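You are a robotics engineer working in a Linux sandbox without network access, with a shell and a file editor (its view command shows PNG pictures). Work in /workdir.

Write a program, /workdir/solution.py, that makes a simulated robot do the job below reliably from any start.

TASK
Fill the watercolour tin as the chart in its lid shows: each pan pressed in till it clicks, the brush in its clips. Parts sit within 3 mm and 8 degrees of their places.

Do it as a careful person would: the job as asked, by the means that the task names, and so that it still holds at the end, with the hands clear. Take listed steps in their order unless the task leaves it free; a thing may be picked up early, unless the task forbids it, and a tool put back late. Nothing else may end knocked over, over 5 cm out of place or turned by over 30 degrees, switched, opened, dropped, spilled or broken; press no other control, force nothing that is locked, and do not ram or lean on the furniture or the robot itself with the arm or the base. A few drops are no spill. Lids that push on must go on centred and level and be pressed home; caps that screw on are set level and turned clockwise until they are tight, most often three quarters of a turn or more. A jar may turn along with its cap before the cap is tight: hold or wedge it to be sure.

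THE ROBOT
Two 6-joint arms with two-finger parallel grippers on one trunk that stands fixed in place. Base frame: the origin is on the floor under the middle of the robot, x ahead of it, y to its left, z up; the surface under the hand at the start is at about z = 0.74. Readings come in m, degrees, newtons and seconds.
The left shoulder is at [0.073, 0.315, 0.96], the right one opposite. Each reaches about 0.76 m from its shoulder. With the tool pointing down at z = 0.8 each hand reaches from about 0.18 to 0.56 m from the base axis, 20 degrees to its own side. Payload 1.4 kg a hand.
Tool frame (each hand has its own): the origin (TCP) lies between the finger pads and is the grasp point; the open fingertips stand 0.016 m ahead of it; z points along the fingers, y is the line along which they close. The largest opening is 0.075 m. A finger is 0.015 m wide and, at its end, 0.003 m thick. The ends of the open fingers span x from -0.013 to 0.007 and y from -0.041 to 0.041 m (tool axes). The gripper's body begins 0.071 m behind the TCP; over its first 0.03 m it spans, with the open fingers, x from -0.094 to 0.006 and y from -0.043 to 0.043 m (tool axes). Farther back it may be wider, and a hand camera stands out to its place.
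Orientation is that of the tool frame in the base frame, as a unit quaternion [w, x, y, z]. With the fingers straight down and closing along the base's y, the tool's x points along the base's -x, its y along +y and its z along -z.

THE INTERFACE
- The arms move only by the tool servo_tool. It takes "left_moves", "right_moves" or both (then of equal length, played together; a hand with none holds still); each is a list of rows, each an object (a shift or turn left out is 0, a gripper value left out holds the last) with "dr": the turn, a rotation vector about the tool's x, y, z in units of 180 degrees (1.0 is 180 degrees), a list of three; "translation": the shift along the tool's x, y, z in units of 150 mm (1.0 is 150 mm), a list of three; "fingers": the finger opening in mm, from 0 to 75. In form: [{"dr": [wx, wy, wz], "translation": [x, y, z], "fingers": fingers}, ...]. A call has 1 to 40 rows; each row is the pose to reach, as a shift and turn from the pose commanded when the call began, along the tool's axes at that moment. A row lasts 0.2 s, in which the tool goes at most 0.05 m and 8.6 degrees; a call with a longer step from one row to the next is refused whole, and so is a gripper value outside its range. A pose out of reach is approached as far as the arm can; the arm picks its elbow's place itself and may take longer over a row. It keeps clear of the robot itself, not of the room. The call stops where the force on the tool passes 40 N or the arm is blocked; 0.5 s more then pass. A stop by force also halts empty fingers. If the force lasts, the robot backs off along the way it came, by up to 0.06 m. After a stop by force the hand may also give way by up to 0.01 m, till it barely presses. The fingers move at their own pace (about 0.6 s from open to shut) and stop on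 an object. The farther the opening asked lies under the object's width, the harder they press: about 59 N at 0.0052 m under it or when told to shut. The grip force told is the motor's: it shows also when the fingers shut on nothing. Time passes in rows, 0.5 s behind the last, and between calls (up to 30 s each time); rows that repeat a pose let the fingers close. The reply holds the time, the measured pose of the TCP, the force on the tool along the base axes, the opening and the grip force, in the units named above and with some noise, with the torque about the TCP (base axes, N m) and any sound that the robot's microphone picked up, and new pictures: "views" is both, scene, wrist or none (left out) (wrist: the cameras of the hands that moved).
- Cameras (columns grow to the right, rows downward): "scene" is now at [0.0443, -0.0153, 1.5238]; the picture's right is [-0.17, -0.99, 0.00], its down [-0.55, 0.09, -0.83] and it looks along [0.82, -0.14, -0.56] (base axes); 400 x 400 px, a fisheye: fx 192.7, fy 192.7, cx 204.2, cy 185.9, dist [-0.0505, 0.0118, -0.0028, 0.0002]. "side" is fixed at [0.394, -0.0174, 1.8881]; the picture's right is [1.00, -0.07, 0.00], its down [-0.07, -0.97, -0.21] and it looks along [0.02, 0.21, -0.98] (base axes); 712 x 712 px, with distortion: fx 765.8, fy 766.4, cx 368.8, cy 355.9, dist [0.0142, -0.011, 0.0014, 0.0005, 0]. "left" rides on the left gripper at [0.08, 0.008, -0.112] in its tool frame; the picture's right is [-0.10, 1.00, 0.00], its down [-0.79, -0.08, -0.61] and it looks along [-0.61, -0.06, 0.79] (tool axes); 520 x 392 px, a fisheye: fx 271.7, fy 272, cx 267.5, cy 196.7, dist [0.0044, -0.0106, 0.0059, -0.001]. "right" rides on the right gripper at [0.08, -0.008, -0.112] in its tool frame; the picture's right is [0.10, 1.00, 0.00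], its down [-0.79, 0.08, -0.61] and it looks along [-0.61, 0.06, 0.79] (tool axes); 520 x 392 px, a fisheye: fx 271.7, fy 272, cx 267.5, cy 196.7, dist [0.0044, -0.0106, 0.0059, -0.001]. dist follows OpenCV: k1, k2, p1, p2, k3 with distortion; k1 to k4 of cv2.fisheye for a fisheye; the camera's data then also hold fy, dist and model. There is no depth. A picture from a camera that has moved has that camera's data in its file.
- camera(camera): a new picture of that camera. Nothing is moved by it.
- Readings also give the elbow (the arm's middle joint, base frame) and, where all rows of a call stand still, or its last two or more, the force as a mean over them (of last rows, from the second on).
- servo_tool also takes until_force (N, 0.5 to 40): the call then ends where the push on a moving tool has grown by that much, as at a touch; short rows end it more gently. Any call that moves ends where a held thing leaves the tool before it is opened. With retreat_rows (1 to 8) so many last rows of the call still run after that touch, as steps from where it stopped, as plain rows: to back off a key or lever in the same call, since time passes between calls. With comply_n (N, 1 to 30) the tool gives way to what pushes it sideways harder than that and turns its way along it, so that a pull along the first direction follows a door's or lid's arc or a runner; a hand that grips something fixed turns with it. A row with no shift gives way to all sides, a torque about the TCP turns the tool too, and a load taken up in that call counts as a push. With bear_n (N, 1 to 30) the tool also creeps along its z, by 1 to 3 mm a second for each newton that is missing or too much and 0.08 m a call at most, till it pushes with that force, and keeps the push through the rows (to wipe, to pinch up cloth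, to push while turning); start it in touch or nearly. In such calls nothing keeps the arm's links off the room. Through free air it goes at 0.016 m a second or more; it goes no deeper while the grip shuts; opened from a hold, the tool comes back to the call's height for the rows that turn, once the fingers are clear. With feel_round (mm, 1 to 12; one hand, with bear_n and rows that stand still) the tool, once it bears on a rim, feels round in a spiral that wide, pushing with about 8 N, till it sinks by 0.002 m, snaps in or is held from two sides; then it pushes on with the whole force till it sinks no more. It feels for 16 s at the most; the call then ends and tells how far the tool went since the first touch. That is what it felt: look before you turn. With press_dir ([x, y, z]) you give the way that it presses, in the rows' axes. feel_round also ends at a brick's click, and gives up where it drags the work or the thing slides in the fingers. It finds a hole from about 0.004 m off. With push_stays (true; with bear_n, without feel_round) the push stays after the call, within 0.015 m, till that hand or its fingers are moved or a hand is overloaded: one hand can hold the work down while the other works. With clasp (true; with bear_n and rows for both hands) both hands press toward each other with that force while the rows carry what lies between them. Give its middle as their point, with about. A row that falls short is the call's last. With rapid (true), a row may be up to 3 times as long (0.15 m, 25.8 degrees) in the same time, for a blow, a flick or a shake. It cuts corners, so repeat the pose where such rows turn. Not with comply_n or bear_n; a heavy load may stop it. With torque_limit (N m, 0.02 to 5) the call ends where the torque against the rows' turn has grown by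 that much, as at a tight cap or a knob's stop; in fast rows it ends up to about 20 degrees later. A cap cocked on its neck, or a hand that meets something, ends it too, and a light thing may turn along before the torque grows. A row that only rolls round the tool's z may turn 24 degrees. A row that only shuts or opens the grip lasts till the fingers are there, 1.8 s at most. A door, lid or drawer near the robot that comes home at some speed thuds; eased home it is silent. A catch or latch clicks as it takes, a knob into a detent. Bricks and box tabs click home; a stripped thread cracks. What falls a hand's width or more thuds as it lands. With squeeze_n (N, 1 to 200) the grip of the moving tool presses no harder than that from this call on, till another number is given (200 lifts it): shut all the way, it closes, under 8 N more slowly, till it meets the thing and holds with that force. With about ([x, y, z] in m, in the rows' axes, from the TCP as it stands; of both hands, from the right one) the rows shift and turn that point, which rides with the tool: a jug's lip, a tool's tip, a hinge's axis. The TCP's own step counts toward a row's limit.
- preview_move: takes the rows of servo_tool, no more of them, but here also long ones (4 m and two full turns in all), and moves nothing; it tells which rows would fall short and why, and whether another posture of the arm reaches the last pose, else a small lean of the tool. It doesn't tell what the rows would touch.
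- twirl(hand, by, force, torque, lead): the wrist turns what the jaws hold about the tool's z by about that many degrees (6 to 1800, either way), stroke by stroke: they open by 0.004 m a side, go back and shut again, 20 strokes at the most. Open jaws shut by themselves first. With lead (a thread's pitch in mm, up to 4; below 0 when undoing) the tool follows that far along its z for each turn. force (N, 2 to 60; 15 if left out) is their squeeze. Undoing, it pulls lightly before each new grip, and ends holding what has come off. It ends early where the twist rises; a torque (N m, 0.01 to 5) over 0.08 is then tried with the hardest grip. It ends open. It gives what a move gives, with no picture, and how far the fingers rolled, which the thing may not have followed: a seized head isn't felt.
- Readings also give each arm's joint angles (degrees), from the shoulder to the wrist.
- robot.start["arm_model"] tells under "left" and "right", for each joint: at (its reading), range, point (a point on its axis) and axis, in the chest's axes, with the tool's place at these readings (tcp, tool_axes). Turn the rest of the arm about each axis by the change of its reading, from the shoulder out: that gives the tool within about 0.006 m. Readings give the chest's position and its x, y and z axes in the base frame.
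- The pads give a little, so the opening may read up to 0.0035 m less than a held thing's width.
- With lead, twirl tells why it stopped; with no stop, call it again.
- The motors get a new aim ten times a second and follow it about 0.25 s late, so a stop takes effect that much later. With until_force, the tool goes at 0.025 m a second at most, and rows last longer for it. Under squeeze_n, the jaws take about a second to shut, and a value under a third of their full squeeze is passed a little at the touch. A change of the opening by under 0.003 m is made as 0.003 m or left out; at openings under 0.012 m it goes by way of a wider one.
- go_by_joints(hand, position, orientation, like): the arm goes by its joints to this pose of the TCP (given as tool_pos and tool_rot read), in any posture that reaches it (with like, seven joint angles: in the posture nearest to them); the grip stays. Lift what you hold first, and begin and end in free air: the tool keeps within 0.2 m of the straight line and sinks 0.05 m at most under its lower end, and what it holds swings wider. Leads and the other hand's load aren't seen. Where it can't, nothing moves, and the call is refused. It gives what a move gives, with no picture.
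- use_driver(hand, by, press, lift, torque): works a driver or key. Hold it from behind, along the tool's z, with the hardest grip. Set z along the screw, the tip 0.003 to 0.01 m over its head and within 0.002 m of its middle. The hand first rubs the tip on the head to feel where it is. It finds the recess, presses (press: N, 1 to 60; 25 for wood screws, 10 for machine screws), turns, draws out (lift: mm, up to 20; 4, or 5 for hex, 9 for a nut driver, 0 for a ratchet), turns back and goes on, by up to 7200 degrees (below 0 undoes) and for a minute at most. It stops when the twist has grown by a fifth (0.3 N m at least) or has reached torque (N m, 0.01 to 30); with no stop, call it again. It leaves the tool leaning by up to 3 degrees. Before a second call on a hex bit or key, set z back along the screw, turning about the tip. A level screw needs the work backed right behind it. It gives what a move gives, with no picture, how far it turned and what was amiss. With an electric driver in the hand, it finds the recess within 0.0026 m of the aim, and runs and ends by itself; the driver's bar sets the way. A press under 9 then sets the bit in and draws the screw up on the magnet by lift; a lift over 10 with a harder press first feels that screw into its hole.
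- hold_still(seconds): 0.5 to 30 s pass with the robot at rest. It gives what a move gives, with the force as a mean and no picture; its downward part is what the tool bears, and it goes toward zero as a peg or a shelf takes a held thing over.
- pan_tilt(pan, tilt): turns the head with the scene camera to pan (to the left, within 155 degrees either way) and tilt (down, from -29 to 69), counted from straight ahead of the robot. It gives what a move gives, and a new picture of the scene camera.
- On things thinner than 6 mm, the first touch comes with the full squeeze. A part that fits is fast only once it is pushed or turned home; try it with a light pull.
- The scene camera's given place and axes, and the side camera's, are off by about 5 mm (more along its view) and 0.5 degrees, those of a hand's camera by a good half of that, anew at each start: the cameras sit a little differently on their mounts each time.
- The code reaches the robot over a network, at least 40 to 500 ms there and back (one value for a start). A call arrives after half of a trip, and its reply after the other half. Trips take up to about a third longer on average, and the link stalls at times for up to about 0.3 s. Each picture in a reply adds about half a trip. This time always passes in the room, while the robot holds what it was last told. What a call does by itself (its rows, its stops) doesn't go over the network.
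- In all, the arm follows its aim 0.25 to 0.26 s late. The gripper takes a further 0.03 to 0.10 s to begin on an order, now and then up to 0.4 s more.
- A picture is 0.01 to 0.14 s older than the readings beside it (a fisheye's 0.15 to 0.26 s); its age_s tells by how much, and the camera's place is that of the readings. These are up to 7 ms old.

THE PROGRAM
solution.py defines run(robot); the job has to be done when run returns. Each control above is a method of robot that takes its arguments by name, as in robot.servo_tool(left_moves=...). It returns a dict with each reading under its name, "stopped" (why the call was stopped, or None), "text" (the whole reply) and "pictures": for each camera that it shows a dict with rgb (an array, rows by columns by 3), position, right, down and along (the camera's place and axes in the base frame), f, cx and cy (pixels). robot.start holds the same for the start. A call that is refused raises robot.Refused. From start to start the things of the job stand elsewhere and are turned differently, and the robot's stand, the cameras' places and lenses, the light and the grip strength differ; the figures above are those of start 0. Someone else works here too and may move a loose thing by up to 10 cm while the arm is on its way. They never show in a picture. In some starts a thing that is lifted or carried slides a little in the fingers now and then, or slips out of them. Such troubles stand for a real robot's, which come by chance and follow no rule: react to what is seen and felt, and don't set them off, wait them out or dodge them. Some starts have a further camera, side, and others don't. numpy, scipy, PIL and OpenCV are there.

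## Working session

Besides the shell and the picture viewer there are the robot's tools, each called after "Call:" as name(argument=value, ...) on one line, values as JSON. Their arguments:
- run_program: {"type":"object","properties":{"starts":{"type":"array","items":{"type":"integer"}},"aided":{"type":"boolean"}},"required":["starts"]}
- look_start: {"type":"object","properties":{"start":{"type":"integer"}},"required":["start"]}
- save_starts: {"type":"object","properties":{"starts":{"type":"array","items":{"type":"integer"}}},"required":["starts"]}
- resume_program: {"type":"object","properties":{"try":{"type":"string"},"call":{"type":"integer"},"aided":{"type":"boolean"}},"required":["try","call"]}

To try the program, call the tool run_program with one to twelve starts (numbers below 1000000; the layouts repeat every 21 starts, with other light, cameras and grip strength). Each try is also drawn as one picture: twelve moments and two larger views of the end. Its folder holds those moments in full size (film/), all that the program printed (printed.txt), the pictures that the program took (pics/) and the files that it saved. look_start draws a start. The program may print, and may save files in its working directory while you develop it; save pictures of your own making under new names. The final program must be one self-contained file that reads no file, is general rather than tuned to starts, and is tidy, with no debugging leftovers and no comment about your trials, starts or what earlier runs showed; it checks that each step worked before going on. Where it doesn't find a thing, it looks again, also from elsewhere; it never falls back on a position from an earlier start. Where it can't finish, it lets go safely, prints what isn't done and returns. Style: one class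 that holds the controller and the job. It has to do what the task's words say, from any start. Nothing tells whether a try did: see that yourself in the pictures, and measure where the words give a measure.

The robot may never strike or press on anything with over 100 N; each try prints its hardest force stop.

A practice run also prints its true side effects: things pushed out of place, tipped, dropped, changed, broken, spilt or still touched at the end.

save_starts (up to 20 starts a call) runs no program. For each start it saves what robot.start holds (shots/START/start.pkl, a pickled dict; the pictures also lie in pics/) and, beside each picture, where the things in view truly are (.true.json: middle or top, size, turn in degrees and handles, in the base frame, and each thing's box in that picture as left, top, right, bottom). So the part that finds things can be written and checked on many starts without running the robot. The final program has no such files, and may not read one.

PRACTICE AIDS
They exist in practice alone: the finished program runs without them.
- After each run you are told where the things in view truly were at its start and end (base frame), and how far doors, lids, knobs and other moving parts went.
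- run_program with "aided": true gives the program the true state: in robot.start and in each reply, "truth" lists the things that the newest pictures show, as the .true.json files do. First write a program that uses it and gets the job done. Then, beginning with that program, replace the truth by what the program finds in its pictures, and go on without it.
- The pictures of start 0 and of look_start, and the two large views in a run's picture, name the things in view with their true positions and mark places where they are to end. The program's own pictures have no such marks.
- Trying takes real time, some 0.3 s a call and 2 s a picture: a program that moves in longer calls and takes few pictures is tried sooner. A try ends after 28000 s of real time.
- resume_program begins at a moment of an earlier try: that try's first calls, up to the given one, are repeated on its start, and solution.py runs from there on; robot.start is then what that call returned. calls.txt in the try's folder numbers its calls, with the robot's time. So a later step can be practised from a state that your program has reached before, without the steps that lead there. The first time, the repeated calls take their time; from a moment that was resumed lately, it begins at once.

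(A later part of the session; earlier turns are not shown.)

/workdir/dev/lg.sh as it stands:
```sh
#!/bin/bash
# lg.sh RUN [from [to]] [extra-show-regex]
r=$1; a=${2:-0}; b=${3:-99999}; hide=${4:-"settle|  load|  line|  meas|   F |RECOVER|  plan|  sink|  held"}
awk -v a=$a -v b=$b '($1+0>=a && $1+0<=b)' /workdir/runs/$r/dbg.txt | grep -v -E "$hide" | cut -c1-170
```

Call:
run_program(starts=[6,8,9,12,14,16,17,18,19,20], aided=true)

```text
start 6: the program ran to its end; ended at 1482 s after 576 calls; force stops 0; side effects: none; picture: runs/032_start6/film.png
truly, at the start (base frame, m): watercolour tin middle [0.426, 0.117, 0.746], turned -12.0 degrees; travel brush middle [0.426, -0.12, 0.762], turned -90.0 degrees; gamboge pan middle [0.406, 0.371, 0.746], turned -64.0 degrees; cadmium pan middle [0.533, -0.205, 0.751], turned 40.0 degrees; crimson pan middle [0.566, 0.298, 0.75], turned -165.0 degrees; mauve pan middle [0.475, -0.161, 0.754], turned 6.0 degrees; cobalt pan middle [0.441, 0.263, 0.754], turned -107.0 degrees; viridian pan middle [0.467, 0.22, 0.754], turned 78.0 degrees; umber pan middle [0.466, -0.063, 0.754], turned 73.0 degrees; lampblack pan middle [0.431, 0.334, 0.754], turned -75.0 degrees; watercolour tin lid middle [0.441, 0.186, 0.795], turned to 112.0 degrees (shut 0.0, open 112.0); pan board middle [0.48, 0.296, 0.744], turned -75.0 degrees; turquoise pan middle [0.529, 0.257, 0.754], turned -75.0 degrees; brush board middle [0.488, -0.12, 0.751], turned -90.0 degrees; rose pan middle [0.518, -0.101, 0.754], turned -90.0 degrees
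truly, at the end (base frame, m): watercolour tin middle [0.425, 0.124, 0.746], turned -11.0 degrees; travel brush middle [0.42, 0.094, 0.753], turned -12.0 degrees; gamboge pan middle [0.351, 0.147, 0.751], turned -11.0 degrees; cadmium pan middle [0.373, 0.142, 0.751], turned 168.0 degrees; crimson pan middle [0.395, 0.138, 0.751], turned 169.0 degrees; mauve pan middle [0.416, 0.134, 0.751], turned 169.0 degrees; cobalt pan middle [0.438, 0.129, 0.751], turned 168.0 degrees; viridian pan middle [0.459, 0.125, 0.751], turned -12.0 degrees; umber pan middle [0.481, 0.121, 0.751], turned -11.0 degrees; lampblack pan middle [0.503, 0.117, 0.751], turned 169.0 degrees; pan board middle [0.48, 0.296, 0.744], turned -75.0 degrees; watercolour tin lid middle [0.439, 0.193, 0.795], turned to 112.0 degrees (shut 0.0, open 112.0); turquoise pan middle [0.529, 0.257, 0.754], turned -75.0 degrees
truly, parts that move: watercolour tin lid turns from 0 (shut) to 112 (open) degrees: 112 at the start, 111.9 to 112 on the way, 112 at the end
seated [0, 1, 2, 3, 4, 5, 6, 7, 8] tries [1 2 2 2 1 4 1 1 3]

start 8: the program ran to its end; ended at 999 s after 397 calls; force stops 0; side effects: none; picture: runs/032_start8/film.png
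truly, at the start (base frame, m): watercolour tin middle [0.425, -0.067, 0.746], turned 71.0 degrees; travel brush middle [0.426, -0.28, 0.762], turned -86.0 degrees; gamboge pan middle [0.47, 0.143, 0.754], turned 5.0 degrees; cadmium pan middle [0.473, -0.277, 0.754], turned -92.0 degrees; crimson pan middle [0.545, 0.145, 0.754], turned -154.0 degrees; mauve pan middle [0.569, -0.221, 0.746], turned -176.0 degrees; cobalt pan middle [0.42, 0.081, 0.754], turned 37.0 degrees; viridian pan middle [0.543, 0.202, 0.754], turned -136.0 degrees; umber pan middle [0.518, -0.326, 0.754], turned 4.0 degrees; lampblack pan middle [0.451, 0.2, 0.754], turned -90.0 degrees; brush board middle [0.488, -0.276, 0.751], turned -86.0 degrees; rose pan middle [0.516, -0.254, 0.754], turned -86.0 degrees; pan board middle [0.488, 0.15, 0.744], turned -90.0 degrees
truly, at the end (base frame, m): watercolour tin middle [0.422, -0.067, 0.746], turned 72.0 degrees; travel brush middle [0.451, -0.077, 0.752], turned 72.0 degrees; gamboge pan middle [0.391, -0.138, 0.751], turned -108.0 degrees; cadmium pan middle [0.397, -0.117, 0.751], turned 72.0 degrees; crimson pan middle [0.404, -0.096, 0.751], turned 72.0 degrees; mauve pan middle [0.411, -0.075, 0.751], turned -108.0 degrees; cobalt pan middle [0.418, -0.054, 0.751], turned 72.0 degrees; viridian pan middle [0.425, -0.033, 0.751], turned 71.0 degrees; umber pan middle [0.432, -0.012, 0.751], turned 72.0 degrees; lampblack pan middle [0.438, 0.009, 0.751], turned -108.0 degrees; brush board middle [0.486, -0.276, 0.751], turned -85.0 degrees; rose pan middle [0.514, -0.254, 0.754], turned -85.0 degrees
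truly, parts that move: watercolour tin lid turns from 0 (shut) to 112 (open) degrees: 112 at the start, 111.7 to 112 on the way, 112 at the end
seated [0, 1, 2, 3, 4, 5, 6, 7, 8] tries [1 1 1 1 1 2 1 1 1]

start 9: the program ran to its end; ended at 998 s after 372 calls; force stops 0; side effects: none; picture: runs/032_start9/film.png
truly, at the start (base frame, m): watercolour tin middle [0.432, -0.07, 0.746], turned 96.0 degrees; travel brush middle [0.426, -0.27, 0.762], turned -90.0 degrees; gamboge pan middle [0.568, 0.153, 0.754], turned 151.0 degrees; cadmium pan middle [0.465, -0.254, 0.754], turned 84.0 degrees; crimson pan middle [0.527, 0.223, 0.746], turned -100.0 degrees; mauve pan middle [0.552, -0.332, 0.754], turned 33.0 degrees; cobalt pan middle [0.42, 0.073, 0.752], turned -15.0 degrees; viridian pan middle [0.536, 0.186, 0.754], turned -99.0 degrees; umber pan middle [0.493, -0.311, 0.754], turned -21.0 degrees; lampblack pan middle [0.469, 0.16, 0.754], turned -170.0 degrees; watercolour tin lid middle [0.362, -0.078, 0.795], turned to 112.0 degrees (shut 0.0, open 112.0); brush board middle [0.488, -0.27, 0.751], turned -90.0 degrees; rose pan middle [0.518, -0.251, 0.754], turned -90.0 degrees; turquoise pan middle [0.52, 0.087, 0.754], turned -99.0 degrees; pan board middle [0.492, 0.143, 0.744], turned -99.0 degrees
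truly, at the end (base frame, m): watercolour tin middle [0.43, -0.072, 0.746], turned 96.0 degrees; travel brush middle [0.46, -0.069, 0.752], turned 96.0 degrees; gamboge pan middle [0.43, -0.15, 0.751], turned 96.0 degrees; cadmium pan middle [0.428, -0.128, 0.751], turned -84.0 degrees; crimson pan middle [0.425, -0.106, 0.751], turned 97.0 degrees; mauve pan middle [0.423, -0.084, 0.751], turned 97.0 degrees; cobalt pan middle [0.421, -0.062, 0.751], turned -84.0 degrees; viridian pan middle [0.418, -0.04, 0.751], turned -84.0 degrees; umber pan middle [0.416, -0.019, 0.751], turned 96.0 degrees; lampblack pan middle [0.413, 0.003, 0.751], turned 96.0 degrees; brush board middle [0.488, -0.27, 0.751], turned -90.0 degrees; rose pan middle [0.518, -0.251, 0.754], turned -90.0 degrees; watercolour tin lid middle [0.36, -0.08, 0.795], turned to 112.0 degrees (shut 0.0, open 112.0)
truly, parts that move: watercolour tin lid turns from 0 (shut) to 112 (open) degrees: 112 at the start, 112 to 112 on the way, 112 at the end
seated [0, 1, 2, 3, 4, 5, 6, 7, 8] tries [1 1 1 1 2 1 1 1 1]

start 12: the program ran to its end; ended at 1136 s after 473 calls; force stops 0; side effects: none; picture: runs/032_start12/film.png
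truly, at the start (base frame, m): watercolour tin middle [0.41, -0.072, 0.746], turned -28.0 degrees; travel brush middle [0.378, -0.288, 0.762], turned -81.0 degrees; gamboge pan middle [0.389, 0.144, 0.754], turned 18.0 degrees; cadmium pan middle [0.459, -0.216, 0.754], turned -80.0 degrees; crimson pan middle [0.448, 0.225, 0.754], turned -57.0 degrees; mauve pan middle [0.49, -0.316, 0.754], turned -131.0 degrees; cobalt pan middle [0.386, 0.079, 0.754], turned -78.0 degrees; viridian pan middle [0.521, 0.23, 0.746], turned 26.0 degrees; umber pan middle [0.416, -0.253, 0.754], turned 9.0 degrees; lampblack pan middle [0.357, 0.235, 0.75], turned -70.0 degrees; watercolour tin lid middle [0.443, -0.01, 0.795], turned to 112.0 degrees (shut 0.0, open 112.0); pan board middle [0.436, 0.155, 0.744], turned -89.0 degrees; turquoise pan middle [0.474, 0.105, 0.754], turned -89.0 degrees; rose pan middle [0.466, -0.254, 0.754], turned -80.0 degrees; brush board middle [0.439, -0.278, 0.751], turned -80.0 degrees; etching paper middle [0.72, 0.09, 0.85], its own corners [[0.645, -0.005, 0.85], [0.795, -0.005, 0.85], [0.795, 0.185, 0.85], [0.645, 0.185, 0.85]], 100% lying open
truly, at the end (base frame, m): watercolour tin middle [0.408, -0.072, 0.746], turned -28.0 degrees; travel brush middle [0.392, -0.098, 0.752], turned -28.0 degrees; gamboge pan middle [0.344, -0.029, 0.751], turned -28.0 degrees; cadmium pan middle [0.363, -0.039, 0.751], turned 152.0 degrees; crimson pan middle [0.382, -0.05, 0.751], turned -28.0 degrees; mauve pan middle [0.402, -0.06, 0.751], turned 152.0 degrees; cobalt pan middle [0.421, -0.07, 0.751], turned 152.0 degrees; viridian pan middle [0.441, -0.081, 0.751], turned -27.0 degrees; umber pan middle [0.46, -0.091, 0.751], turned -28.0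 degrees; lampblack pan middle [0.479, -0.102, 0.751], turned -28.0 degrees; brush board middle [0.44, -0.277, 0.751], turned -80.0 degrees; rose pan middle [0.466, -0.254, 0.754], turned -80.0 degrees; pan board middle [0.434, 0.154, 0.744], turned -88.0 degrees
truly, parts that move: watercolour tin lid turns from 0 (shut) to 112 (open) degrees: 112 at the start, 111.9 to 112 on the way, 112 at the end
seated [0, 1, 2, 3, 4, 5, 6, 7, 8] tries [1 1 1 4 1 2 1 2 1]

start 14: the program ran to its end; ended at 1133 s after 479 calls; force stops 0; side effects: none; picture: runs/032_start14/film.png
truly, at the start (base frame, m): watercolour tin middle [0.427, -0.123, 0.746], turned -88.0 degrees; travel brush middle [0.376, -0.32, 0.762], turned -90.0 degrees; gamboge pan middle [0.37, 0.146, 0.754], turned 161.0 degrees; cadmium pan middle [0.505, -0.26, 0.754], turned 99.0 degrees; crimson pan middle [0.449, 0.148, 0.754], turned 33.0 degrees; mauve pan middle [0.41, -0.276, 0.754], turned -162.0 degrees; cobalt pan middle [0.445, 0.037, 0.754], turned -157.0 degrees; viridian pan middle [0.498, 0.182, 0.754], turned -62.0 degrees; umber pan middle [0.419, -0.379, 0.754], turned 147.0 degrees; lampblack pan middle [0.394, 0.055, 0.754], turned 79.0 degrees; watercolour tin lid middle [0.498, -0.12, 0.795], turned to 112.0 degrees (shut 0.0, open 112.0); rose pan middle [0.468, -0.301, 0.754], turned -90.0 degrees; brush board middle [0.438, -0.32, 0.751], turned -90.0 degrees; turquoise pan middle [0.487, 0.063, 0.754], turned -85.0 degrees; pan board middle [0.446, 0.11, 0.744], turned -85.0 degrees; etching paper middle [0.72, 0.04, 0.85], its own corners [[0.645, -0.055, 0.85], [0.795, -0.055, 0.85], [0.795, 0.135, 0.85], [0.645, 0.135, 0.85]], 100% lying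 open
truly, at the end (base frame, m): watercolour tin middle [0.427, -0.121, 0.746], turned -88.0 degrees; travel brush middle [0.397, -0.123, 0.752], turned -88.0 degrees; gamboge pan middle [0.433, -0.044, 0.751], turned 92.0 degrees; cadmium pan middle [0.434, -0.066, 0.751], turned -88.0 degrees; crimson pan middle [0.434, -0.088, 0.751], turned -88.0 degrees; mauve pan middle [0.435, -0.11, 0.751], turned -88.0 degrees; cobalt pan middle [0.436, -0.132, 0.751], turned -88.0 degrees; viridian pan middle [0.436, -0.154, 0.751], turned -88.0 degrees; umber pan middle [0.437, -0.176, 0.751], turned -88.0 degrees; lampblack pan middle [0.438, -0.198, 0.751], turned -89.0 degrees; brush board middle [0.438, -0.32, 0.751], turned -90.0 degrees; rose pan middle [0.468, -0.301, 0.754], turned -90.0 degrees
truly, parts that move: watercolour tin lid turns from 0 (shut) to 112 (open) degrees: 112 at the start, 112 to 112 on the way, 112 at the end
seated [0, 1, 2, 3, 4, 5, 6, 7, 8] tries [1 2 1 1 1 2 1 2 1]

start 16: the program ran to its end; ended at 1790 s after 644 calls; force stops 0; side effects: none; picture: runs/032_start16/film.png
truly, at the start (base frame, m): watercolour tin middle [0.512, 0.134, 0.746], turned 16.0 degrees; travel brush middle [0.426, -0.12, 0.762], turned -90.0 degrees; gamboge pan middle [0.43, 0.356, 0.754], turned 170.0 degrees; cadmium pan middle [0.57, -0.034, 0.75], turned -80.0 degrees; crimson pan middle [0.583, 0.373, 0.749], turned -3.0 degrees; mauve pan middle [0.504, -0.042, 0.753], turned -48.0 degrees; cobalt pan middle [0.449, 0.264, 0.754], turned 52.0 degrees; viridian pan middle [0.525, 0.35, 0.754], turned -90.0 degrees; umber pan middle [0.568, -0.148, 0.752], turned -81.0 degrees; lampblack pan middle [0.474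, 0.373, 0.754], turned -67.0 degrees; brush board middle [0.488, -0.12, 0.751], turned -90.0 degrees; rose pan middle [0.518, -0.101, 0.754], turned -90.0 degrees; pan board middle [0.488, 0.3, 0.744], turned -90.0 degrees
truly, at the end (base frame, m): watercolour tin middle [0.508, 0.136, 0.746], turned 16.0 degrees; travel brush middle [0.516, 0.107, 0.752], turned 16.0 degrees; gamboge pan middle [0.432, 0.123, 0.751], turned -164.0 degrees; cadmium pan middle [0.453, 0.129, 0.751], turned 16.0 degrees; crimson pan middle [0.474, 0.135, 0.751], turned 16.0 degrees; mauve pan middle [0.495, 0.141, 0.751], turned -164.0 degrees; cobalt pan middle [0.516, 0.147, 0.751], turned 16.0 degrees; viridian pan middle [0.537, 0.153, 0.751], turned 16.0 degrees; umber pan middle [0.559, 0.159, 0.751], turned 16.0 degrees; lampblack pan middle [0.58, 0.165, 0.751], turned 16.0 degrees; pan board middle [0.488, 0.3, 0.744], turned -90.0 degrees; watercolour tin lid middle [0.489, 0.204, 0.795], turned to 112.0 degrees (shut 0.0, open 112.0)
truly, parts that move: watercolour tin lid turns from 0 (shut) to 112 (open) degrees: 112 at the start, 112 to 112 on the way, 112 at the end; paper table etching paper drawer slides from 0 (shut) to 381 (open) mm: 0 at the start, 0 to 0 on the way, 0 at the end
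seated [0, 1, 2, 3, 4, 5, 6, 7, 8] tries [1 2 6 3 2 4 2 1 3]

start 17: the program ran to its end; ended at 1085 s after 423 calls; force stops 0; side effects: none; picture: runs/032_start17/film.png
truly, at the start (base frame, m): watercolour tin middle [0.422, -0.008, 0.746], turned 28.0 degrees; travel brush middle [0.426, -0.22, 0.762], turned -90.0 degrees; gamboge pan middle [0.547, 0.256, 0.754], turned 130.0 degrees; cadmium pan middle [0.518, -0.163, 0.754], turned -90.0 degrees; crimson pan middle [0.553, 0.208, 0.754], turned 60.0 degrees; mauve pan middle [0.482, -0.285, 0.754], turned 93.0 degrees; cobalt pan middle [0.408, 0.116, 0.75], turned -153.0 degrees; viridian pan middle [0.468, 0.146, 0.754], turned -129.0 degrees; umber pan middle [0.518, -0.239, 0.754], turned -90.0 degrees; lampblack pan middle [0.424, 0.247, 0.754], turned -62.0 degrees; watercolour tin lid middle [0.389, 0.055, 0.795], turned to 112.0 degrees (shut 0.0, open 112.0); pan board middle [0.488, 0.2, 0.744], turned -90.0 degrees; turquoise pan middle [0.525, 0.15, 0.754], turned -90.0 degrees; brush board middle [0.488, -0.22, 0.751], turned -90.0 degrees; rose pan middle [0.518, -0.201, 0.754], turned -90.0 degrees
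truly, at the end (base frame, m): watercolour tin middle [0.419, -0.003, 0.746], turned 28.0 degrees; travel brush middle [0.432, -0.031, 0.752], turned 28.0 degrees; gamboge pan middle [0.347, -0.032, 0.751], turned -151.0 degrees; cadmium pan middle [0.367, -0.022, 0.751], turned -151.0 degrees; crimson pan middle [0.386, -0.011, 0.751], turned -152.0 degrees; mauve pan middle [0.406, -0.001, 0.751], turned 28.0 degrees; cobalt pan middle [0.425, 0.009, 0.751], turned 29.0 degrees; viridian pan middle [0.444, 0.02, 0.751], turned -152.0 degrees; umber pan middle [0.464, 0.03, 0.751], turned -152.0 degrees; lampblack pan middle [0.483, 0.04, 0.751], turned 28.0 degrees; brush board middle [0.488, -0.22, 0.751], turned -90.0 degrees; pan board middle [0.488, 0.2, 0.744], turned -90.0 degrees; rose pan middle [0.518, -0.201, 0.754], turned -90.0 degrees
truly, parts that move: watercolour tin lid turns from 0 (shut) to 112 (open) degrees: 112 at the start, 105.5 to 112 on the way, 108 at the end
seated [0, 1, 2, 3, 4, 5, 6, 7, 8] tries [1 1 1 1 2 2 1 1 1]

start 18: the program ran to its end; ended at 1366 s after 556 calls; force stops 0; side effects: none; picture: runs/032_start18/film.png
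truly, at the start (base frame, m): watercolour tin middle [0.476, -0.028, 0.746], turned 168.0 degrees; travel brush middle [0.476, -0.22, 0.762], turned -90.0 degrees; gamboge pan middle [0.471, 0.196, 0.754], turned 58.0 degrees; cadmium pan middle [0.518, -0.292, 0.754], turned -141.0 degrees; crimson pan middle [0.575, 0.2, 0.754], turned -90.0 degrees; mauve pan middle [0.524, -0.223, 0.754], turned 148.0 degrees; cobalt pan middle [0.479, 0.256, 0.754], turned -100.0 degrees; viridian pan middle [0.622, 0.122, 0.75], turned -60.0 degrees; umber pan middle [0.618, -0.261, 0.752], turned 63.0 degrees; lampblack pan middle [0.595, 0.27, 0.754], turned 98.0 degrees; brush board middle [0.538, -0.22, 0.751], turned -90.0 degrees; watercolour tin lid middle [0.462, -0.097, 0.795], turned to 112.0 degrees (shut 0.0, open 112.0); rose pan middle [0.568, -0.201, 0.754], turned -90.0 degrees
truly, at the end (base frame, m): watercolour tin middle [0.474, -0.031, 0.746], turned 168.0 degrees; travel brush middle [0.48, -0.002, 0.752], turned 168.0 degrees; gamboge pan middle [0.547, -0.056, 0.751], turned -12.0 degrees; cadmium pan middle [0.526, -0.051, 0.751], turned 168.0 degrees; crimson pan middle [0.504, -0.046, 0.751], turned -12.0 degrees; mauve pan middle [0.483, -0.041, 0.751], turned 167.0 degrees; cobalt pan middle [0.461, -0.037, 0.751], turned 167.0 degrees; viridian pan middle [0.44, -0.032, 0.751], turned -12.0 degrees; umber pan middle [0.418, -0.027, 0.751], turned 167.0 degrees; lampblack pan middle [0.397, -0.022, 0.751], turned -13.0 degrees; brush board middle [0.538, -0.22, 0.751], turned -90.0 degrees
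truly, parts that move: watercolour tin lid turns from 0 (shut) to 112 (open) degrees: 112 at the start, 112 to 112 on the way, 112 at the end; paper table etching paper drawer slides from 0 (shut) to 381 (open) mm: 0 at the start, 0 to 0 on the way, 0 at the end
seated [0, 1, 2, 3, 4, 5, 6, 7, 8] tries [4 1 1 1 1 2 2 4 1]

start 19: the program ran to its end; ended at 1364 s after 576 calls; force stops 0; side effects: none; picture: runs/032_start19/film.png
truly, at the start (base frame, m): watercolour tin middle [0.472, -0.022, 0.746], turned -149.0 degrees; travel brush middle [0.476, -0.22, 0.762], turned -90.0 degrees; gamboge pan middle [0.532, 0.139, 0.754], turned 11.0 degrees; cadmium pan middle [0.625, -0.217, 0.751], turned 105.0 degrees; crimson pan middle [0.57, 0.21, 0.754], turned -132.0 degrees; mauve pan middle [0.606, -0.308, 0.746], turned -96.0 degrees; cobalt pan middle [0.466, 0.117, 0.751], turned 120.0 degrees; viridian pan middle [0.465, 0.264, 0.754], turned 7.0 degrees; umber pan middle [0.512, -0.151, 0.754], turned -180.0 degrees; lampblack pan middle [0.569, 0.287, 0.746], turned 91.0 degrees; pan board middle [0.538, 0.2, 0.744], turned -90.0 degrees; turquoise pan middle [0.575, 0.15, 0.754], turned -90.0 degrees; watercolour tin lid middle [0.508, -0.083, 0.795], turned to 112.0 degrees (shut 0.0, open 112.0); brush board middle [0.538, -0.22, 0.751], turned -90.0 degrees; rose pan middle [0.568, -0.201, 0.754], turned -90.0 degrees
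truly, at the end (base frame, m): watercolour tin middle [0.471, -0.022, 0.746], turned -149.0 degrees; travel brush middle [0.456, 0.004, 0.752], turned -149.0 degrees; gamboge pan middle [0.541, 0.011, 0.751], turned 31.0 degrees; cadmium pan middle [0.522, -0.001, 0.751], turned 31.0 degrees; crimson pan middle [0.504, -0.012, 0.751], turned -148.0 degrees; mauve pan middle [0.485, -0.024, 0.751], turned -149.0 degrees; cobalt pan middle [0.466, -0.035, 0.751], turned -149.0 degrees; viridian pan middle [0.447, -0.046, 0.751], turned -149.0 degrees; umber pan middle [0.428, -0.058, 0.751], turned -149.0 degrees; lampblack pan middle [0.41, -0.069, 0.751], turned 32.0 degrees; brush board middle [0.539, -0.219, 0.751], turned -89.0 degrees
truly, parts that move: watercolour tin lid turns from 0 (shut) to 112 (open) degrees: 112 at the start, 111.7 to 112 on the way, 112 at the end
seated [0, 1, 2, 3, 4, 5, 6, 7, 8] tries [1 3 1 3 2 1 1 2 4]

start 20: the program ran to its end; ended at 1967 s after 673 calls; force stops 0; side effects: none; picture: runs/032_start20/film.png
truly, at the start (base frame, m): watercolour tin middle [0.49, -0.064, 0.746], turned -124.0 degrees; travel brush middle [0.477, -0.269, 0.762], turned -90.0 degrees; gamboge pan middle [0.616, 0.168, 0.753], turned -61.0 degrees; cadmium pan middle [0.624, -0.289, 0.75], turned -17.0 degrees; crimson pan middle [0.552, 0.173, 0.754], turned 140.0 degrees; mauve pan middle [0.544, -0.291, 0.754], turned 130.0 degrees; cobalt pan middle [0.526, 0.091, 0.754], turned -64.0 degrees; viridian pan middle [0.604, 0.221, 0.754], turned -13.0 degrees; umber pan middle [0.522, -0.343, 0.754], turned -174.0 degrees; lampblack pan middle [0.465, 0.089, 0.754], turned 89.0 degrees; brush board middle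 [0.539, -0.269, 0.751], turned -89.0 degrees
truly, at the end (base frame, m): watercolour tin middle [0.489, -0.065, 0.746], turned -123.0 degrees; travel brush middle [0.464, -0.048, 0.752], turned -123.0 degrees; gamboge pan middle [0.537, -0.004, 0.751], turned -122.0 degrees; cadmium pan middle [0.525, -0.023, 0.751], turned 57.0 degrees; crimson pan middle [0.513, -0.041, 0.751], turned 57.0 degrees; mauve pan middle [0.501, -0.06, 0.751], turned -123.0 degrees; cobalt pan middle [0.49, -0.078, 0.751], turned 57.0 degrees; viridian pan middle [0.478, -0.097, 0.751], turned 58.0 degrees; umber pan middle [0.466, -0.115, 0.751], turned -123.0 degrees; lampblack pan middle [0.454, -0.133, 0.751], turned -123.0 degrees; brush board middle [0.538, -0.269, 0.751], turned -89.0 degrees
truly, parts that move: watercolour tin lid turns from 0 (shut) to 112 (open) degrees: 112 at the start, 112 to 112 on the way, 112 at the end; paper table etching paper drawer slides from 0 (shut) to 381 (open) mm: 0 at the start, 0 to 0 on the way, 0 at the end
seated [0, 1, 2, 3, 4, 5, 6, 7, 8] tries [4 2 2 1 2 2 1 3 4]
```

```bash
cd /workdir; mkdir -p dev/v6; cp dev/p?.py dev/dbg.py dev/v6/; ls runs/032_start6; for s in 6 16; do echo == $s; dev/lg.sh 032_start$s 0 9999 "settle|  load|  line|  meas|   F |RECOVER|  plan|  sink|  held|heard|left \[|right \[|  review"; done
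```

```text
calls.txt
dbg.txt
film
film.png
log.pkl
pics
printed.txt
solution.py
st
== 6
 16   tin moved [-6.  -2.7  0. ]
 48 edge 0.645 tin [426.2 116.6 -11.8] chart [0 1 2 3 4 5 6 7] 25.558137888568787 cpu 24
 48 ora4:18(533,-206) pur4:32(475,-160) bro3:15(467,-62) pin3:20(519,-100) red4:11(570,299) blu4:27(443,265) bla3:21(431,336) tur4:32(532,259) yel2:15(406,372) gre2:16(47
 48 HANDLE gamboge pan t=129 err [ 0.1  1.5 -0. ] tilt 1/0
 77   DONE gamboge pan true [ 0.8 -1.2  0. ] yaw 1 tilt 0
 77 HANDLE crimson pan t=202 err [3.7 1.3 0. ] tilt 32/31
 98   left crimson pan true [-66.8 -92.1  -5. ] yaw -45 tilt 0
 98 HANDLE crimson pan t=261 err [-1.7  0.5 -0.2] tilt 0/0
128   DONE crimson pan true [ 0.7 -1.   0. ] yaw 0 tilt 0
128 HANDLE cobalt pan t=334 err [-0.5  0.9 -0.1] tilt 0/0
156   DONE cobalt pan true [-0.3 -1.1  0. ] yaw 0 tilt 0
156 HANDLE viridian pan t=403 err [ 1.5  1.1 -7.6] tilt 0/0
214   left viridian pan true [-2.  -0.4  3. ] yaw -1 tilt 10
214 HANDLE viridian pan t=542 err [ 1.6 -0.4 -1. ] tilt 0/10
214   POKE true [-2.  -0.4  3. ] yaw -1 tilt 10
232   left viridian pan true [-2.  -0.4  2. ] yaw -1 tilt 10
232 HANDLE viridian pan t=584 err [ 1.6 -0.3  0. ] tilt 0/10
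254   left viridian pan true [-129.9  -91.5   -5. ] yaw 70 tilt 0
254 HANDLE viridian pan t=644 err [-2.   0.4 -0.4] tilt 0/0
282   DONE viridian pan true [-0. -0.  0.] yaw -1 tilt 0
282 HANDLE lampblack pan t=710 err [0.7 2.6 0.1] tilt 0/0
313   DONE lampblack pan true [ 0.1 -1.7  0. ] yaw 0 tilt 0
313 HANDLE cadmium pan t=791 err [ 0.3 -0.9 -1. ] tilt 16/19
335   left cadmium pan true [ -32.  -147.7   -5. ] yaw 71 tilt 0
335 HANDLE cadmium pan t=850 err [-2.2 -0.8 -1. ] tilt 0/0
362   DONE cadmium pan true [-0.5 -0.9  0. ] yaw -1 tilt 0
362 HANDLE mauve pan t=921 err [ 2.  -0.2 -0.1] tilt 0/0
426   left mauve pan true [ 0.3 -0.4  1. ] yaw 0 tilt 0
426 HANDLE mauve pan t=1083 err [-0.5  1.   1. ] tilt 0/0
426   POKE true [ 0.3 -0.4  1. ] yaw 0 tilt 0
441   DONE mauve pan true [ 0.3 -0.4  0. ] yaw 0 tilt 0
441 HANDLE umber pan t=1124 err [-1.   0.  -0.3] tilt 0/0
481   DONE umber pan true [-0.4 -1.   0. ] yaw 0 tilt 0
481 HANDLE travel brush t=1239 err [-0.7 -0.3  0.8] tilt 0/11
521   clips 48 2 [ 1.9 -0.6  0. ] true [ 1.8 -0.2  0. ] yaw 0 tilt 15
521   left travel brush true [ 1.8 -0.2  0. ] yaw 0 tilt 15
521 HANDLE travel brush t=1343 err [-1.4  0.6  0.1] tilt 0/15
523   clips 48 2 [ 1.9 -0.8  0. ] true [ 1.8 -0.2  0. ] yaw 0 tilt 15
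534   tin moved [-0.  4.  0.]
541   clips 26 0 [ -0.  -11.5   0. ] true [-141.8  182.8   -8. ] yaw 74 tilt 34
541   left travel brush true [-141.8  182.8   -8. ] yaw 74 tilt 34
541 HANDLE travel brush t=1395 err [-0.9  0.5  0.6] tilt 0/34
543   clips 27 0 [ -0.1 -11.5   0. ] true [-141.8  182.8   -8. ] yaw 74 tilt 34
575   clips 49 2 [ 0.7 -0.9  0. ] true [ 0.8 -0.4  1. ] yaw -1 tilt 22
575   DONE travel brush true [ 0.8 -0.4  1. ] yaw -1 tilt 22
576 The tin is filled.
576 t=1482 cpu 87
== 16
 24   tin moved [  3.3 -16.    0. ]
 56 edge 0.636 tin [512.8 133.7  15.6] chart [0 1 2 3 4 5 6 7] 17.087753934091204 cpu 22
 56 pur3:5(503,-37) bro2:9(567,-144) bro1:1(570,-33) pin3:20(517,-97) gre2:14(525,351) yel2:0(583,374) yel2:16(429,357) blu3:23(449,265) bla3:13(475,377) tur2:12(528,249)
 56 HANDLE gamboge pan t=148 err [-1.1  0.8 -0.4] tilt 0/0
 84   DONE gamboge pan true [ 0.4 -0.   0. ] yaw 0 tilt 0
 84 HANDLE crimson pan t=220 err [0.4 0.8 0.4] tilt 90/90
 91 A step failed: the thing is not where it was
 93 HANDLE cobalt pan t=245 err [-0.7  0.5 -0.2] tilt 0/0
 97 A step failed: the thing is not where it was
 99 HANDLE viridian pan t=258 err [-1.6 -0.4 -0.2] tilt 0/0
101   stock [ 509.1  272.3 1001.7] ['blu(496,298)', 'yel(583,374)']
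165   left viridian pan true [-3.9 -1.2  2. ] yaw -2 tilt 17
165 HANDLE viridian pan t=431 err [3.8 1.1 0. ] tilt 0/17
165   POKE true [-3.9 -1.2  2. ] yaw -2 tilt 17
185   left viridian pan true [-2.6 -0.6  2. ] yaw -2 tilt 16
185 HANDLE viridian pan t=482 err [4.  1.4 0. ] tilt 0/16
210   left viridian pan true [-221.1  -36.8   -5. ] yaw -75 tilt 0
210 HANDLE viridian pan t=559 err [-0.3  1.3 -0.3] tilt 0/0
236   DONE viridian pan true [ 0.5 -0.4  0. ] yaw 0 tilt 0
236 HANDLE crimson pan t=626 err [-0.   0.7  0.7] tilt 90/90
243 A step failed: the thing is not where it was
245 HANDLE cobalt pan t=650 err [1.6 2.7 0.1] tilt 0/0
247   stock [ 431.9  252.9 1000.6] ['yel(582,373)']
271   DONE cobalt pan true [-0.3 -0.1  0. ] yaw 0 tilt 0
271 HANDLE crimson pan t=714 err [-0.7  0.1 -0.1] tilt 90/90
278 A step failed: the thing is not where it was
280 HANDLE lampblack pan t=738 err [-0.8  0.7 -0.2] tilt 0/0
282   stock [ 442.7  449.2 1000.6] ['yel(583,374)']
309   DONE lampblack pan true [ 0.2 -0.5  0. ] yaw 0 tilt 0
309 HANDLE crimson pan t=813 err [-0.4  0.8  0. ] tilt 90/90
333   no tin False
333   left crimson pan true [-185.3  -26.    -2. ] yaw 73 tilt 90
333 HANDLE cadmium pan t=880 err [-0.4  0.8  0. ] tilt 35/31
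361   left cadmium pan true [-63.2 196.   -5. ] yaw 14 tilt 0
361 HANDLE cadmium pan t=966 err [-1.1  0.7 -0.6] tilt 0/0
388   DONE cadmium pan true [-0.1 -1.   0. ] yaw 0 tilt 0
388 HANDLE mauve pan t=1034 err [3.3 0.7 0.9] tilt 31/31
409   no tin False
421   no tin False
421   left mauve pan true [-105.7  175.8   -2. ] yaw -12 tilt 90
421 HANDLE mauve pan t=1149 err [-0.   0.9  0.3] tilt 90/90
443   left mauve pan true [-196.9   21.    -5. ] yaw 75 tilt 0
443 HANDLE mauve pan t=1211 err [-1.1  1.5 -0.1] tilt 0/0
472   DONE mauve pan true [ 0.6 -1.3  0. ] yaw 0 tilt 0
472 HANDLE umber pan t=1288 err [-8.1 15.6  2.4] tilt 28/18
477   gone brown [ 568.9 -149.4  753.4]
477   stock [ 440.  -179.5  980.4] ['bro(577,-166)']
496   no tin False
496   left umber pan true [-273.4 -142.5   -5. ] yaw -87 tilt 0
496 HANDLE umber pan t=1357 err [-2.5 -1.2 -0.1] tilt 0/0
526   DONE umber pan true [ 0.4 -0.4  0. ] yaw 0 tilt 0
526 HANDLE crimson pan t=1445 err [-0.3 -0.1  0.3] tilt 90/90
549   left crimson pan true [-211.9 -129.7   -5. ] yaw -76 tilt 0
549 HANDLE crimson pan t=1515 err [-0.   0.4 -0.5] tilt 0/0
578   DONE crimson pan true [ 0.  -0.1  0. ] yaw 0 tilt 0
578 HANDLE travel brush t=1593 err [-5.9  7.7  1.2] tilt 0/17
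590 A step failed: the thing is not where it was
594   stock [333.6  17.3 981.1] []
594 HANDLE travel brush t=1639 err [ 1.6 -2.8 -1.6] tilt 0/17
641   clips 49 2 [-0.1 -2.2 -0. ] true [-0.3 -0.1  0. ] yaw 0 tilt 24
641   left travel brush true [-0.3 -0.1  0. ] yaw 0 tilt 24
641 HANDLE travel brush t=1780 err [-29.   -8.9   1.7] tilt 0/24
643   clips 50 2 [-0.  -1.8 -0. ] true [-0.3 -0.1  0. ] yaw 0 tilt 24
644 The tin is filled.
644 t=1790 cpu 129
```

```bash
cd /workdir; dev/lg.sh 032_start6 156 232 "settle"; echo; dev/lg.sh 032_start6 375 441 "settle|  line"; echo;  dev/lg.sh 032_start16 101 185 "settle|  line"
```

```text
156   DONE cobalt pan true [-0.3 -1.1  0. ] yaw 0 tilt 0
156 HANDLE viridian pan t=403 err [ 1.5  1.1 -7.6] tilt 0/0
159   plan left final 7.3 pitch -0 w 30 up 1.00 [-24.  56. -20. -38.  -0.  15.]
161   meas True err [ 0.4  1.7 -0.4] tilt 0/0 misfit 0.124
162   line 11 n1 [-1.1  0.7] z 11.4 [-0.8  0.1  0.2]
163   meas True err [ 0.4  1.7 -0.4] tilt 0/0 misfit 0.124
164   line 4 n1 [-0.5 -0.5] z 4.6 [-0.8  0.4  0.1]
166   sink n2 [-0.8 -0.4 -1.2] 
167   held [-1.   0.  15.8] gap 0.029 True
167   plan left final 1.6 pitch -1 w 30 up 1.00 [-24.  57. -21. -37.  -0.  15.]
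170   load [ 0.3 -0.  16. ] turn [ 0.  -0.2 -0. ] true [-0.3  0.5 14.8] tilt 1/1
170   plan left final 1.6 pitch -1 w 30 up 1.00 [-23.  57. -22. -37.  -0.  15.]
172   load [ 0.2 -0.  16.5] turn [ 0. -0. -0.] true [ 0.3  0.  14.9] tilt 0/1
173   line 16 n1 [ 0.8 -1. ] z 16.4 [-0.1 -0.9 -0.3]
174   load [ 0.1 -0.  16.5] turn [ 0. -0. -0.] true [ 0.   0.8 14.9] tilt 1/1
179   line 8 n5 [ 0.7 -0. ] z 8.0 [ 0.5 -0.6 -0. ]
180   load [ 0.1 -0.  16.5] turn [ 0. -0. -0.] true [ 0.6  0.5 14.9] tilt 1/1
180   line 8 n0 [ 0.5 -0.1] z 8.1 [ 0.6 -0.6  0. ]
183   sink n3 [-0.6  0.7  1.4] true [-1.1  0.3  4. ] yaw 0 tilt 1
184    F [-0.3, -0.3, 10.3] press 0.7632 true [-0. -0.  1.] yaw 0 tilt 1
185    F [0.3, 1.5, 15.6] press 0.762 true [-0. -0.  1.] yaw 0 tilt 1
186    F [-2.0, 1.6, 20.3] press 0.7609 true [-0. -0.  1.] yaw 0 tilt 1
187    F [-2.1, 1.6, 3.1] press 0.7654 true [-0. -0.  1.] yaw 0 tilt 1
189   load [ 0.2 -0.  16.5] turn [ 0. -0. -0.] true [ 0.7  0.4 16. ] tilt 1/0
193   line 8 n4 [-0.5  0.1] z 9.2 [ 0.8 -0.8  0.1]
194   load [ 0.1 -0.  16.5] turn [ 0. -0. -0.] true [ 0.   0.4 14.9] tilt 1/1
195   line 8 n1 [-0.3 -0.6] z 9.7 [ 0.8 -1.  -0.1]
196   sink n1 [-1.  -0.1  1.7] true [1.  0.1 4. ] yaw -1 tilt 1
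197    F [-0.2, -0.2, 8.4] press 0.7635 true [-0. -0.  1.] yaw -1 tilt 1
198    F [-1.5, 0.9, 14.1] press 0.7623 true [-0. -0.  1.] yaw 0 tilt 1
199    F [0.7, 0.2, 19.9] press 0.761 true [-0. -0.  1.] yaw 0 tilt 1
200    F [-2.8, 0.5, 3.3] press 0.7654 true [-0. -0.  1.] yaw 0 tilt 1
202   load [ 0.1 -0.  16.5] turn [ 0. -0. -0.] true [-0.4 -0.2 16.5] tilt 1/1
204   line 8 n2 [ 0.8 -0.4] z 9.1 [ 0.1 -0.1  0.1]
205   load [ 0.1 -0.  16.5] turn [ 0. -0. -0.] true [ 0.4 -0.1 14.9] tilt 0/0
205   line 8 n0 [ 0.4 -0.5] z 9.9 [ 0.1 -0.1  0.1]
206   sink n1 [-0.5 -0.3  1.7] true [-3.  -0.6  4. ] yaw 0 tilt 1
207    F [-1.4, -0.4, 9.0] press 0.7658 true [-3.  -0.6  4. ] yaw 0 tilt 1
208    F [-3.0, 1.1, 14.4] press 0.7644 true [-3.  -0.6  4. ] yaw 0 tilt 1
209    F [1.7, -0.7, 21.0] press 0.7634 true [-3.1  0.4  4. ] yaw 0 tilt 1
210    F [-1.7, 0.8, 1.3] press 0.7678 true [-3.1  0.4  4. ] yaw 0 tilt 1
214   review err [ 1.6 -0.4 -1. ] tilt 0/10 True
214   left viridian pan true [-2.  -0.4  3. ] yaw -1 tilt 10
214 HANDLE viridian pan t=542 err [ 1.6 -0.4 -1. ] tilt 0/10
214   POKE true [-2.  -0.4  3. ] yaw -1 tilt 10
217   line 12 n1 [-0.4 -0.6] z 14.1 [-0.9 -0.8  0.1]
219   line 8 n1 [-0.6  0.8] z 9.4 [-0.6 -0.5  0. ]
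224   sink n5 [-0.3 -0.3  3.9] 
225    F [-0.6, 0.8, 12.7] press 0.7742 true [-2.  -0.4  2. ] yaw -1 tilt 14
226    F [2.5, 0.1, 18.5] press 0.7727 true [-2.  -0.4  2. ] yaw -1 tilt 14
227    F [-1.9, 1.4, 23.2] press 0.7716 true [-2.  -0.4  2. ] yaw -1 tilt 14
228    F [-0.9, -0.4, 28.6] press 0.7694 true [-2.  -0.4  2. ] yaw -1 tilt 14
229    F [2.5, -0.7, 5.9] press 0.7768 true [-2.  -0.4  2. ] yaw -1 tilt 13
232   review err [ 1.6 -0.3  0. ] tilt 0/10 True
232   left viridian pan true [-2.  -0.4  2. ] yaw -1 tilt 10
232 HANDLE viridian pan t=584 err [ 1.6 -0.3  0. ] tilt 0/10

376   sink n2 [-1.3 -0.9 -0.3] 
377   held [-3.9 -0.  16.7] gap 0.029 True
377   plan right final 5.3 pitch -11 w 30 up 1.00 [ 57.  74. -53. -24.  -8. 114.]
380   load [-4.3  0.4 15.5] turn [ 0.  -0.2 -0. ] true [-3.  -0.  15.1] tilt 12/12
380   plan right final 5.5 pitch -11 w 30 up 1.00 [ 57.  75. -54. -23.  -9. 114.]
382   load [-4.3  0.5 15.7] turn [ 0.  -0.1 -0. ] true [-3.4 -1.3 13.7] tilt 0/0
385   load [-4.3  0.4 15.3] turn [ 0.  -0.2 -0. ] true [-2.5 -0.6 14.1] tilt 0/1
388   load [-4.3  0.5 15.2] turn [ 0.  -0.2  0. ] true [-2.7 -0.9 14.3] tilt 0/0
390   sink n1 [-0.8 -0.9  0.7] true [-0.7 -0.6  3. ] yaw 0 tilt 1
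391    F [-2.3, -3.5, 9.4] press 0.7618 true [ 0.3 -0.4  3. ] yaw 0 tilt 1
392    F [-2.2, -1.1, 16.3] press 0.7606 true [ 0.3 -0.4  3. ] yaw 0 tilt 1
393    F [0.2, 0.6, 21.3] press 0.7578 true [ 0.3 -0.4  3. ] yaw 0 tilt 1
394    F [-1.0, -1.2, 4.0] press 0.7643 true [ 0.3 -0.4  3. ] yaw 0 tilt 1
396   load [-4.4  0.5 15.6] turn [ 0.  -0.2 -0. ] true [-3.5 -0.7 15.1] tilt 2/2
399   load [-4.3  0.5 15.3] turn [ 0.  -0.2  0. ] true [-4.1 -0.6 14.1] tilt 0/0
400   sink n1 [1.4 2.7 1.8] true [-0.5  3.5  4. ] yaw 0 tilt 0
401    F [0.0, 0.0, 10.9] press 0.763 true [-0.5  3.5  4. ] yaw 0 tilt 0
402    F [1.9, 1.7, 16.5] press 0.7617 true [-0.5  3.5  4. ] yaw 0 tilt 0
403    F [-1.2, -1.5, 21.1] press 0.7599 true [-0.5  3.5  4. ] yaw 0 tilt 0
404    F [-0.9, -2.2, 1.3] press 0.7654 true [-0.5  3.5  4. ] yaw 0 tilt 0
406   load [-4.3  0.5 15.4] turn [ 0.  -0.2 -0. ] true [-3.9 -0.5 14.6] tilt 1/1
411   load [-4.4  0.4 15.7] turn [ 0.  -0.1 -0. ] true [-3.9 -1.4 13.8] tilt 1/1
418   sink n1 [-2.3 -2.1  0.1] true [ 0.4 -1.4  3. ] yaw -1 tilt 2
419    F [-0.1, -0.6, 11.8] press 0.7619 true [ 0.4 -1.4  3. ] yaw -1 tilt 2
420    F [0.4, 1.0, 19.0] press 0.7604 true [ 0.4 -1.4  3. ] yaw -1 tilt 2
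421    F [-2.5, -2.9, 22.0] press 0.7594 true [ 0.4 -1.4  3. ] yaw -1 tilt 2
422    F [-1.4, -1.4, 4.1] press 0.7635 true [ 0.4 -1.4  3. ] yaw -1 tilt 2
426   review err [-0.5  1.   1. ] tilt 0/0 True
426   left mauve pan true [ 0.3 -0.4  1. ] yaw 0 tilt 0
426 HANDLE mauve pan t=1083 err [-0.5  1.   1. ] tilt 0/0
426   POKE true [ 0.3 -0.4  1. ] yaw 0 tilt 0
438   sink n5 [-0.4  0.3  2.4] 
439    F [-3.8, 0.4, 12.5] press 0.7729 true [ 0.3 -0.4  1. ] yaw 0 tilt 3
440    heard snap
440    F [-1.8, 0.9, 18.5] press 0.771 true [ 0.3 -0.4  0. ] yaw 0 tilt 2
441    F [0.2, 0.6, 3.4] press 0.7743 true [ 0.3 -0.4  0. ] yaw 0 tilt 0
441   DONE mauve pan true [ 0.3 -0.4  0. ] yaw 0 tilt 0
441 HANDLE umber pan t=1124 err [-1.   0.  -0.3] tilt 0/0

101   stock [ 509.1  272.3 1001.7] ['blu(496,298)', 'yel(583,374)']
101   plan left final 3.5 pitch 20 w 30 up 1.00 [-19.  55. -17. -54.  11.  32.]
103   meas True err [ 0.  -0.5  0.1] tilt 0/0 misfit 0.069
105   meas True err [ 0.2 -2.4  0.1] tilt 0/0 misfit 0.078
113   sink n3 [-0.6 -0.8 -1.2] 
114   held [ 4.2 -0.  16.6] gap 0.0287 True
114   plan left final 2.7 pitch 21 w 30 up 1.00 [-19.  54. -16. -55.  11.  32.]
117   load [ 5.3 -0.  16.9] turn [-0.  -0.3  0. ] true [ 6.7  0.  15. ] tilt 16/16
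117   plan left final 2.7 pitch 20 w 30 up 1.00 [-19.  55. -18. -55.  11.  31.]
119   load [ 5.2 -0.3 17.3] turn [-0.  -0.1  0. ] true [ 7.  -0.8 15. ] tilt 1/1
121   load [ 5.2 -0.1 17.3] turn [-0. -0. -0.] true [ 7.4 -0.  15.5] tilt 1/1
124   load [ 5.1 -0.1 17.2] turn [-0. -0.  0.] true [ 6.6 -0.8 15.6] tilt 1/1
127   sink n3 [-1.7 -0.5  1.9] true [-2.4  0.4  4. ] yaw 0 tilt 1
128    F [0.6, -0.2, 12.0] press 0.7682 true [-2.4  0.4  4. ] yaw 0 tilt 1
129    F [-2.8, 1.9, 17.8] press 0.7666 true [-2.4  0.4  4. ] yaw 0 tilt 1
130    F [0.2, 0.7, 20.5] press 0.7644 true [-2.4  0.4  3. ] yaw 0 tilt 4
131    F [-3.2, 1.9, 1.8] press 0.769 true [-2.4  0.4  3. ] yaw 0 tilt 4
133   load [ 4.2 -0.  16.6] turn [ 0. -0. -0.] true [ 8.3  0.  15. ] tilt 1/4
138   load [ 4.3  0.  16.7] turn [ 0. -0. -0.] true [ 6.7 -1.2 14.3] tilt 1/4
140   sink n1 [-2.3 -0.5  1.4] true [-2.4  0.4  3. ] yaw 0 tilt 5
141    F [-1.0, 0.2, 9.4] press 0.7651 true [ 0.5 -0.4  2. ] yaw 0 tilt 4
142    F [-1.6, 0.7, 15.9] press 0.7639 true [ 0.5 -0.4  2. ] yaw 0 tilt 4
143    F [0.0, -0.4, 19.9] press 0.7627 true [ 0.5 -0.4  2. ] yaw 0 tilt 4
144    F [-0.5, 0.0, 4.9] press 0.7672 true [ 0.5 -0.4  2. ] yaw 0 tilt 4
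146   load [ 4.2 -0.  16.6] turn [ 0. -0. -0.] true [ 8.5 -1.7 14.7] tilt 0/5
151   load [ 4.2  0.  16.6] turn [ 0. -0. -0.] true [ 6.2 -0.5 13.9] tilt 0/4
157   sink n4 [-1.5 -0.2  1.8] true [-5.5  0.3  4. ] yaw -1 tilt 5
158    F [-3.6, 0.8, 13.0] press 0.7667 true [-5.5  0.3  4. ] yaw -1 tilt 5
159    F [-1.2, 0.3, 18.0] press 0.7656 true [-5.5  0.3  4. ] yaw -1 tilt 5
160    F [-0.6, 0.0, 23.1] press 0.7644 true [-5.5  0.3  4. ] yaw -1 tilt 5
161    F [-1.3, 0.2, 3.8] press 0.7689 true [-5.5  0.3  4. ] yaw -1 tilt 5
165   review err [3.8 1.1 0. ] tilt 0/17 True
165   left viridian pan true [-3.9 -1.2  2. ] yaw -2 tilt 17
165 HANDLE viridian pan t=431 err [3.8 1.1 0. ] tilt 0/17
165   POKE true [-3.9 -1.2  2. ] yaw -2 tilt 17
177   sink n5 [ 1.2 -0.8  3.8] 
178    F [-5.3, 2.5, 11.1] press 0.7745 true [-3.9 -1.2  2. ] yaw -2 tilt 16
179    F [0.4, 0.1, 17.4] press 0.7734 true [-3.9 -1.2  2. ] yaw -2 tilt 16
180    F [-2.8, 0.4, 22.8] press 0.7722 true [-3.6 -0.3  2. ] yaw -2 tilt 16
181    F [-0.2, -0.4, 26.1] press 0.7702 true [-3.6 -0.3  2. ] yaw -2 tilt 16
182    F [-3.8, 2.0, 2.6] press 0.7771 true [-3.6 -0.3  2. ] yaw -1 tilt 16
185   review err [4.  1.4 0. ] tilt 0/16 True
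185   left viridian pan true [-2.6 -0.6  2. ] yaw -2 tilt 16
185 HANDLE viridian pan t=482 err [4.  1.4 0. ] tilt 0/16
```

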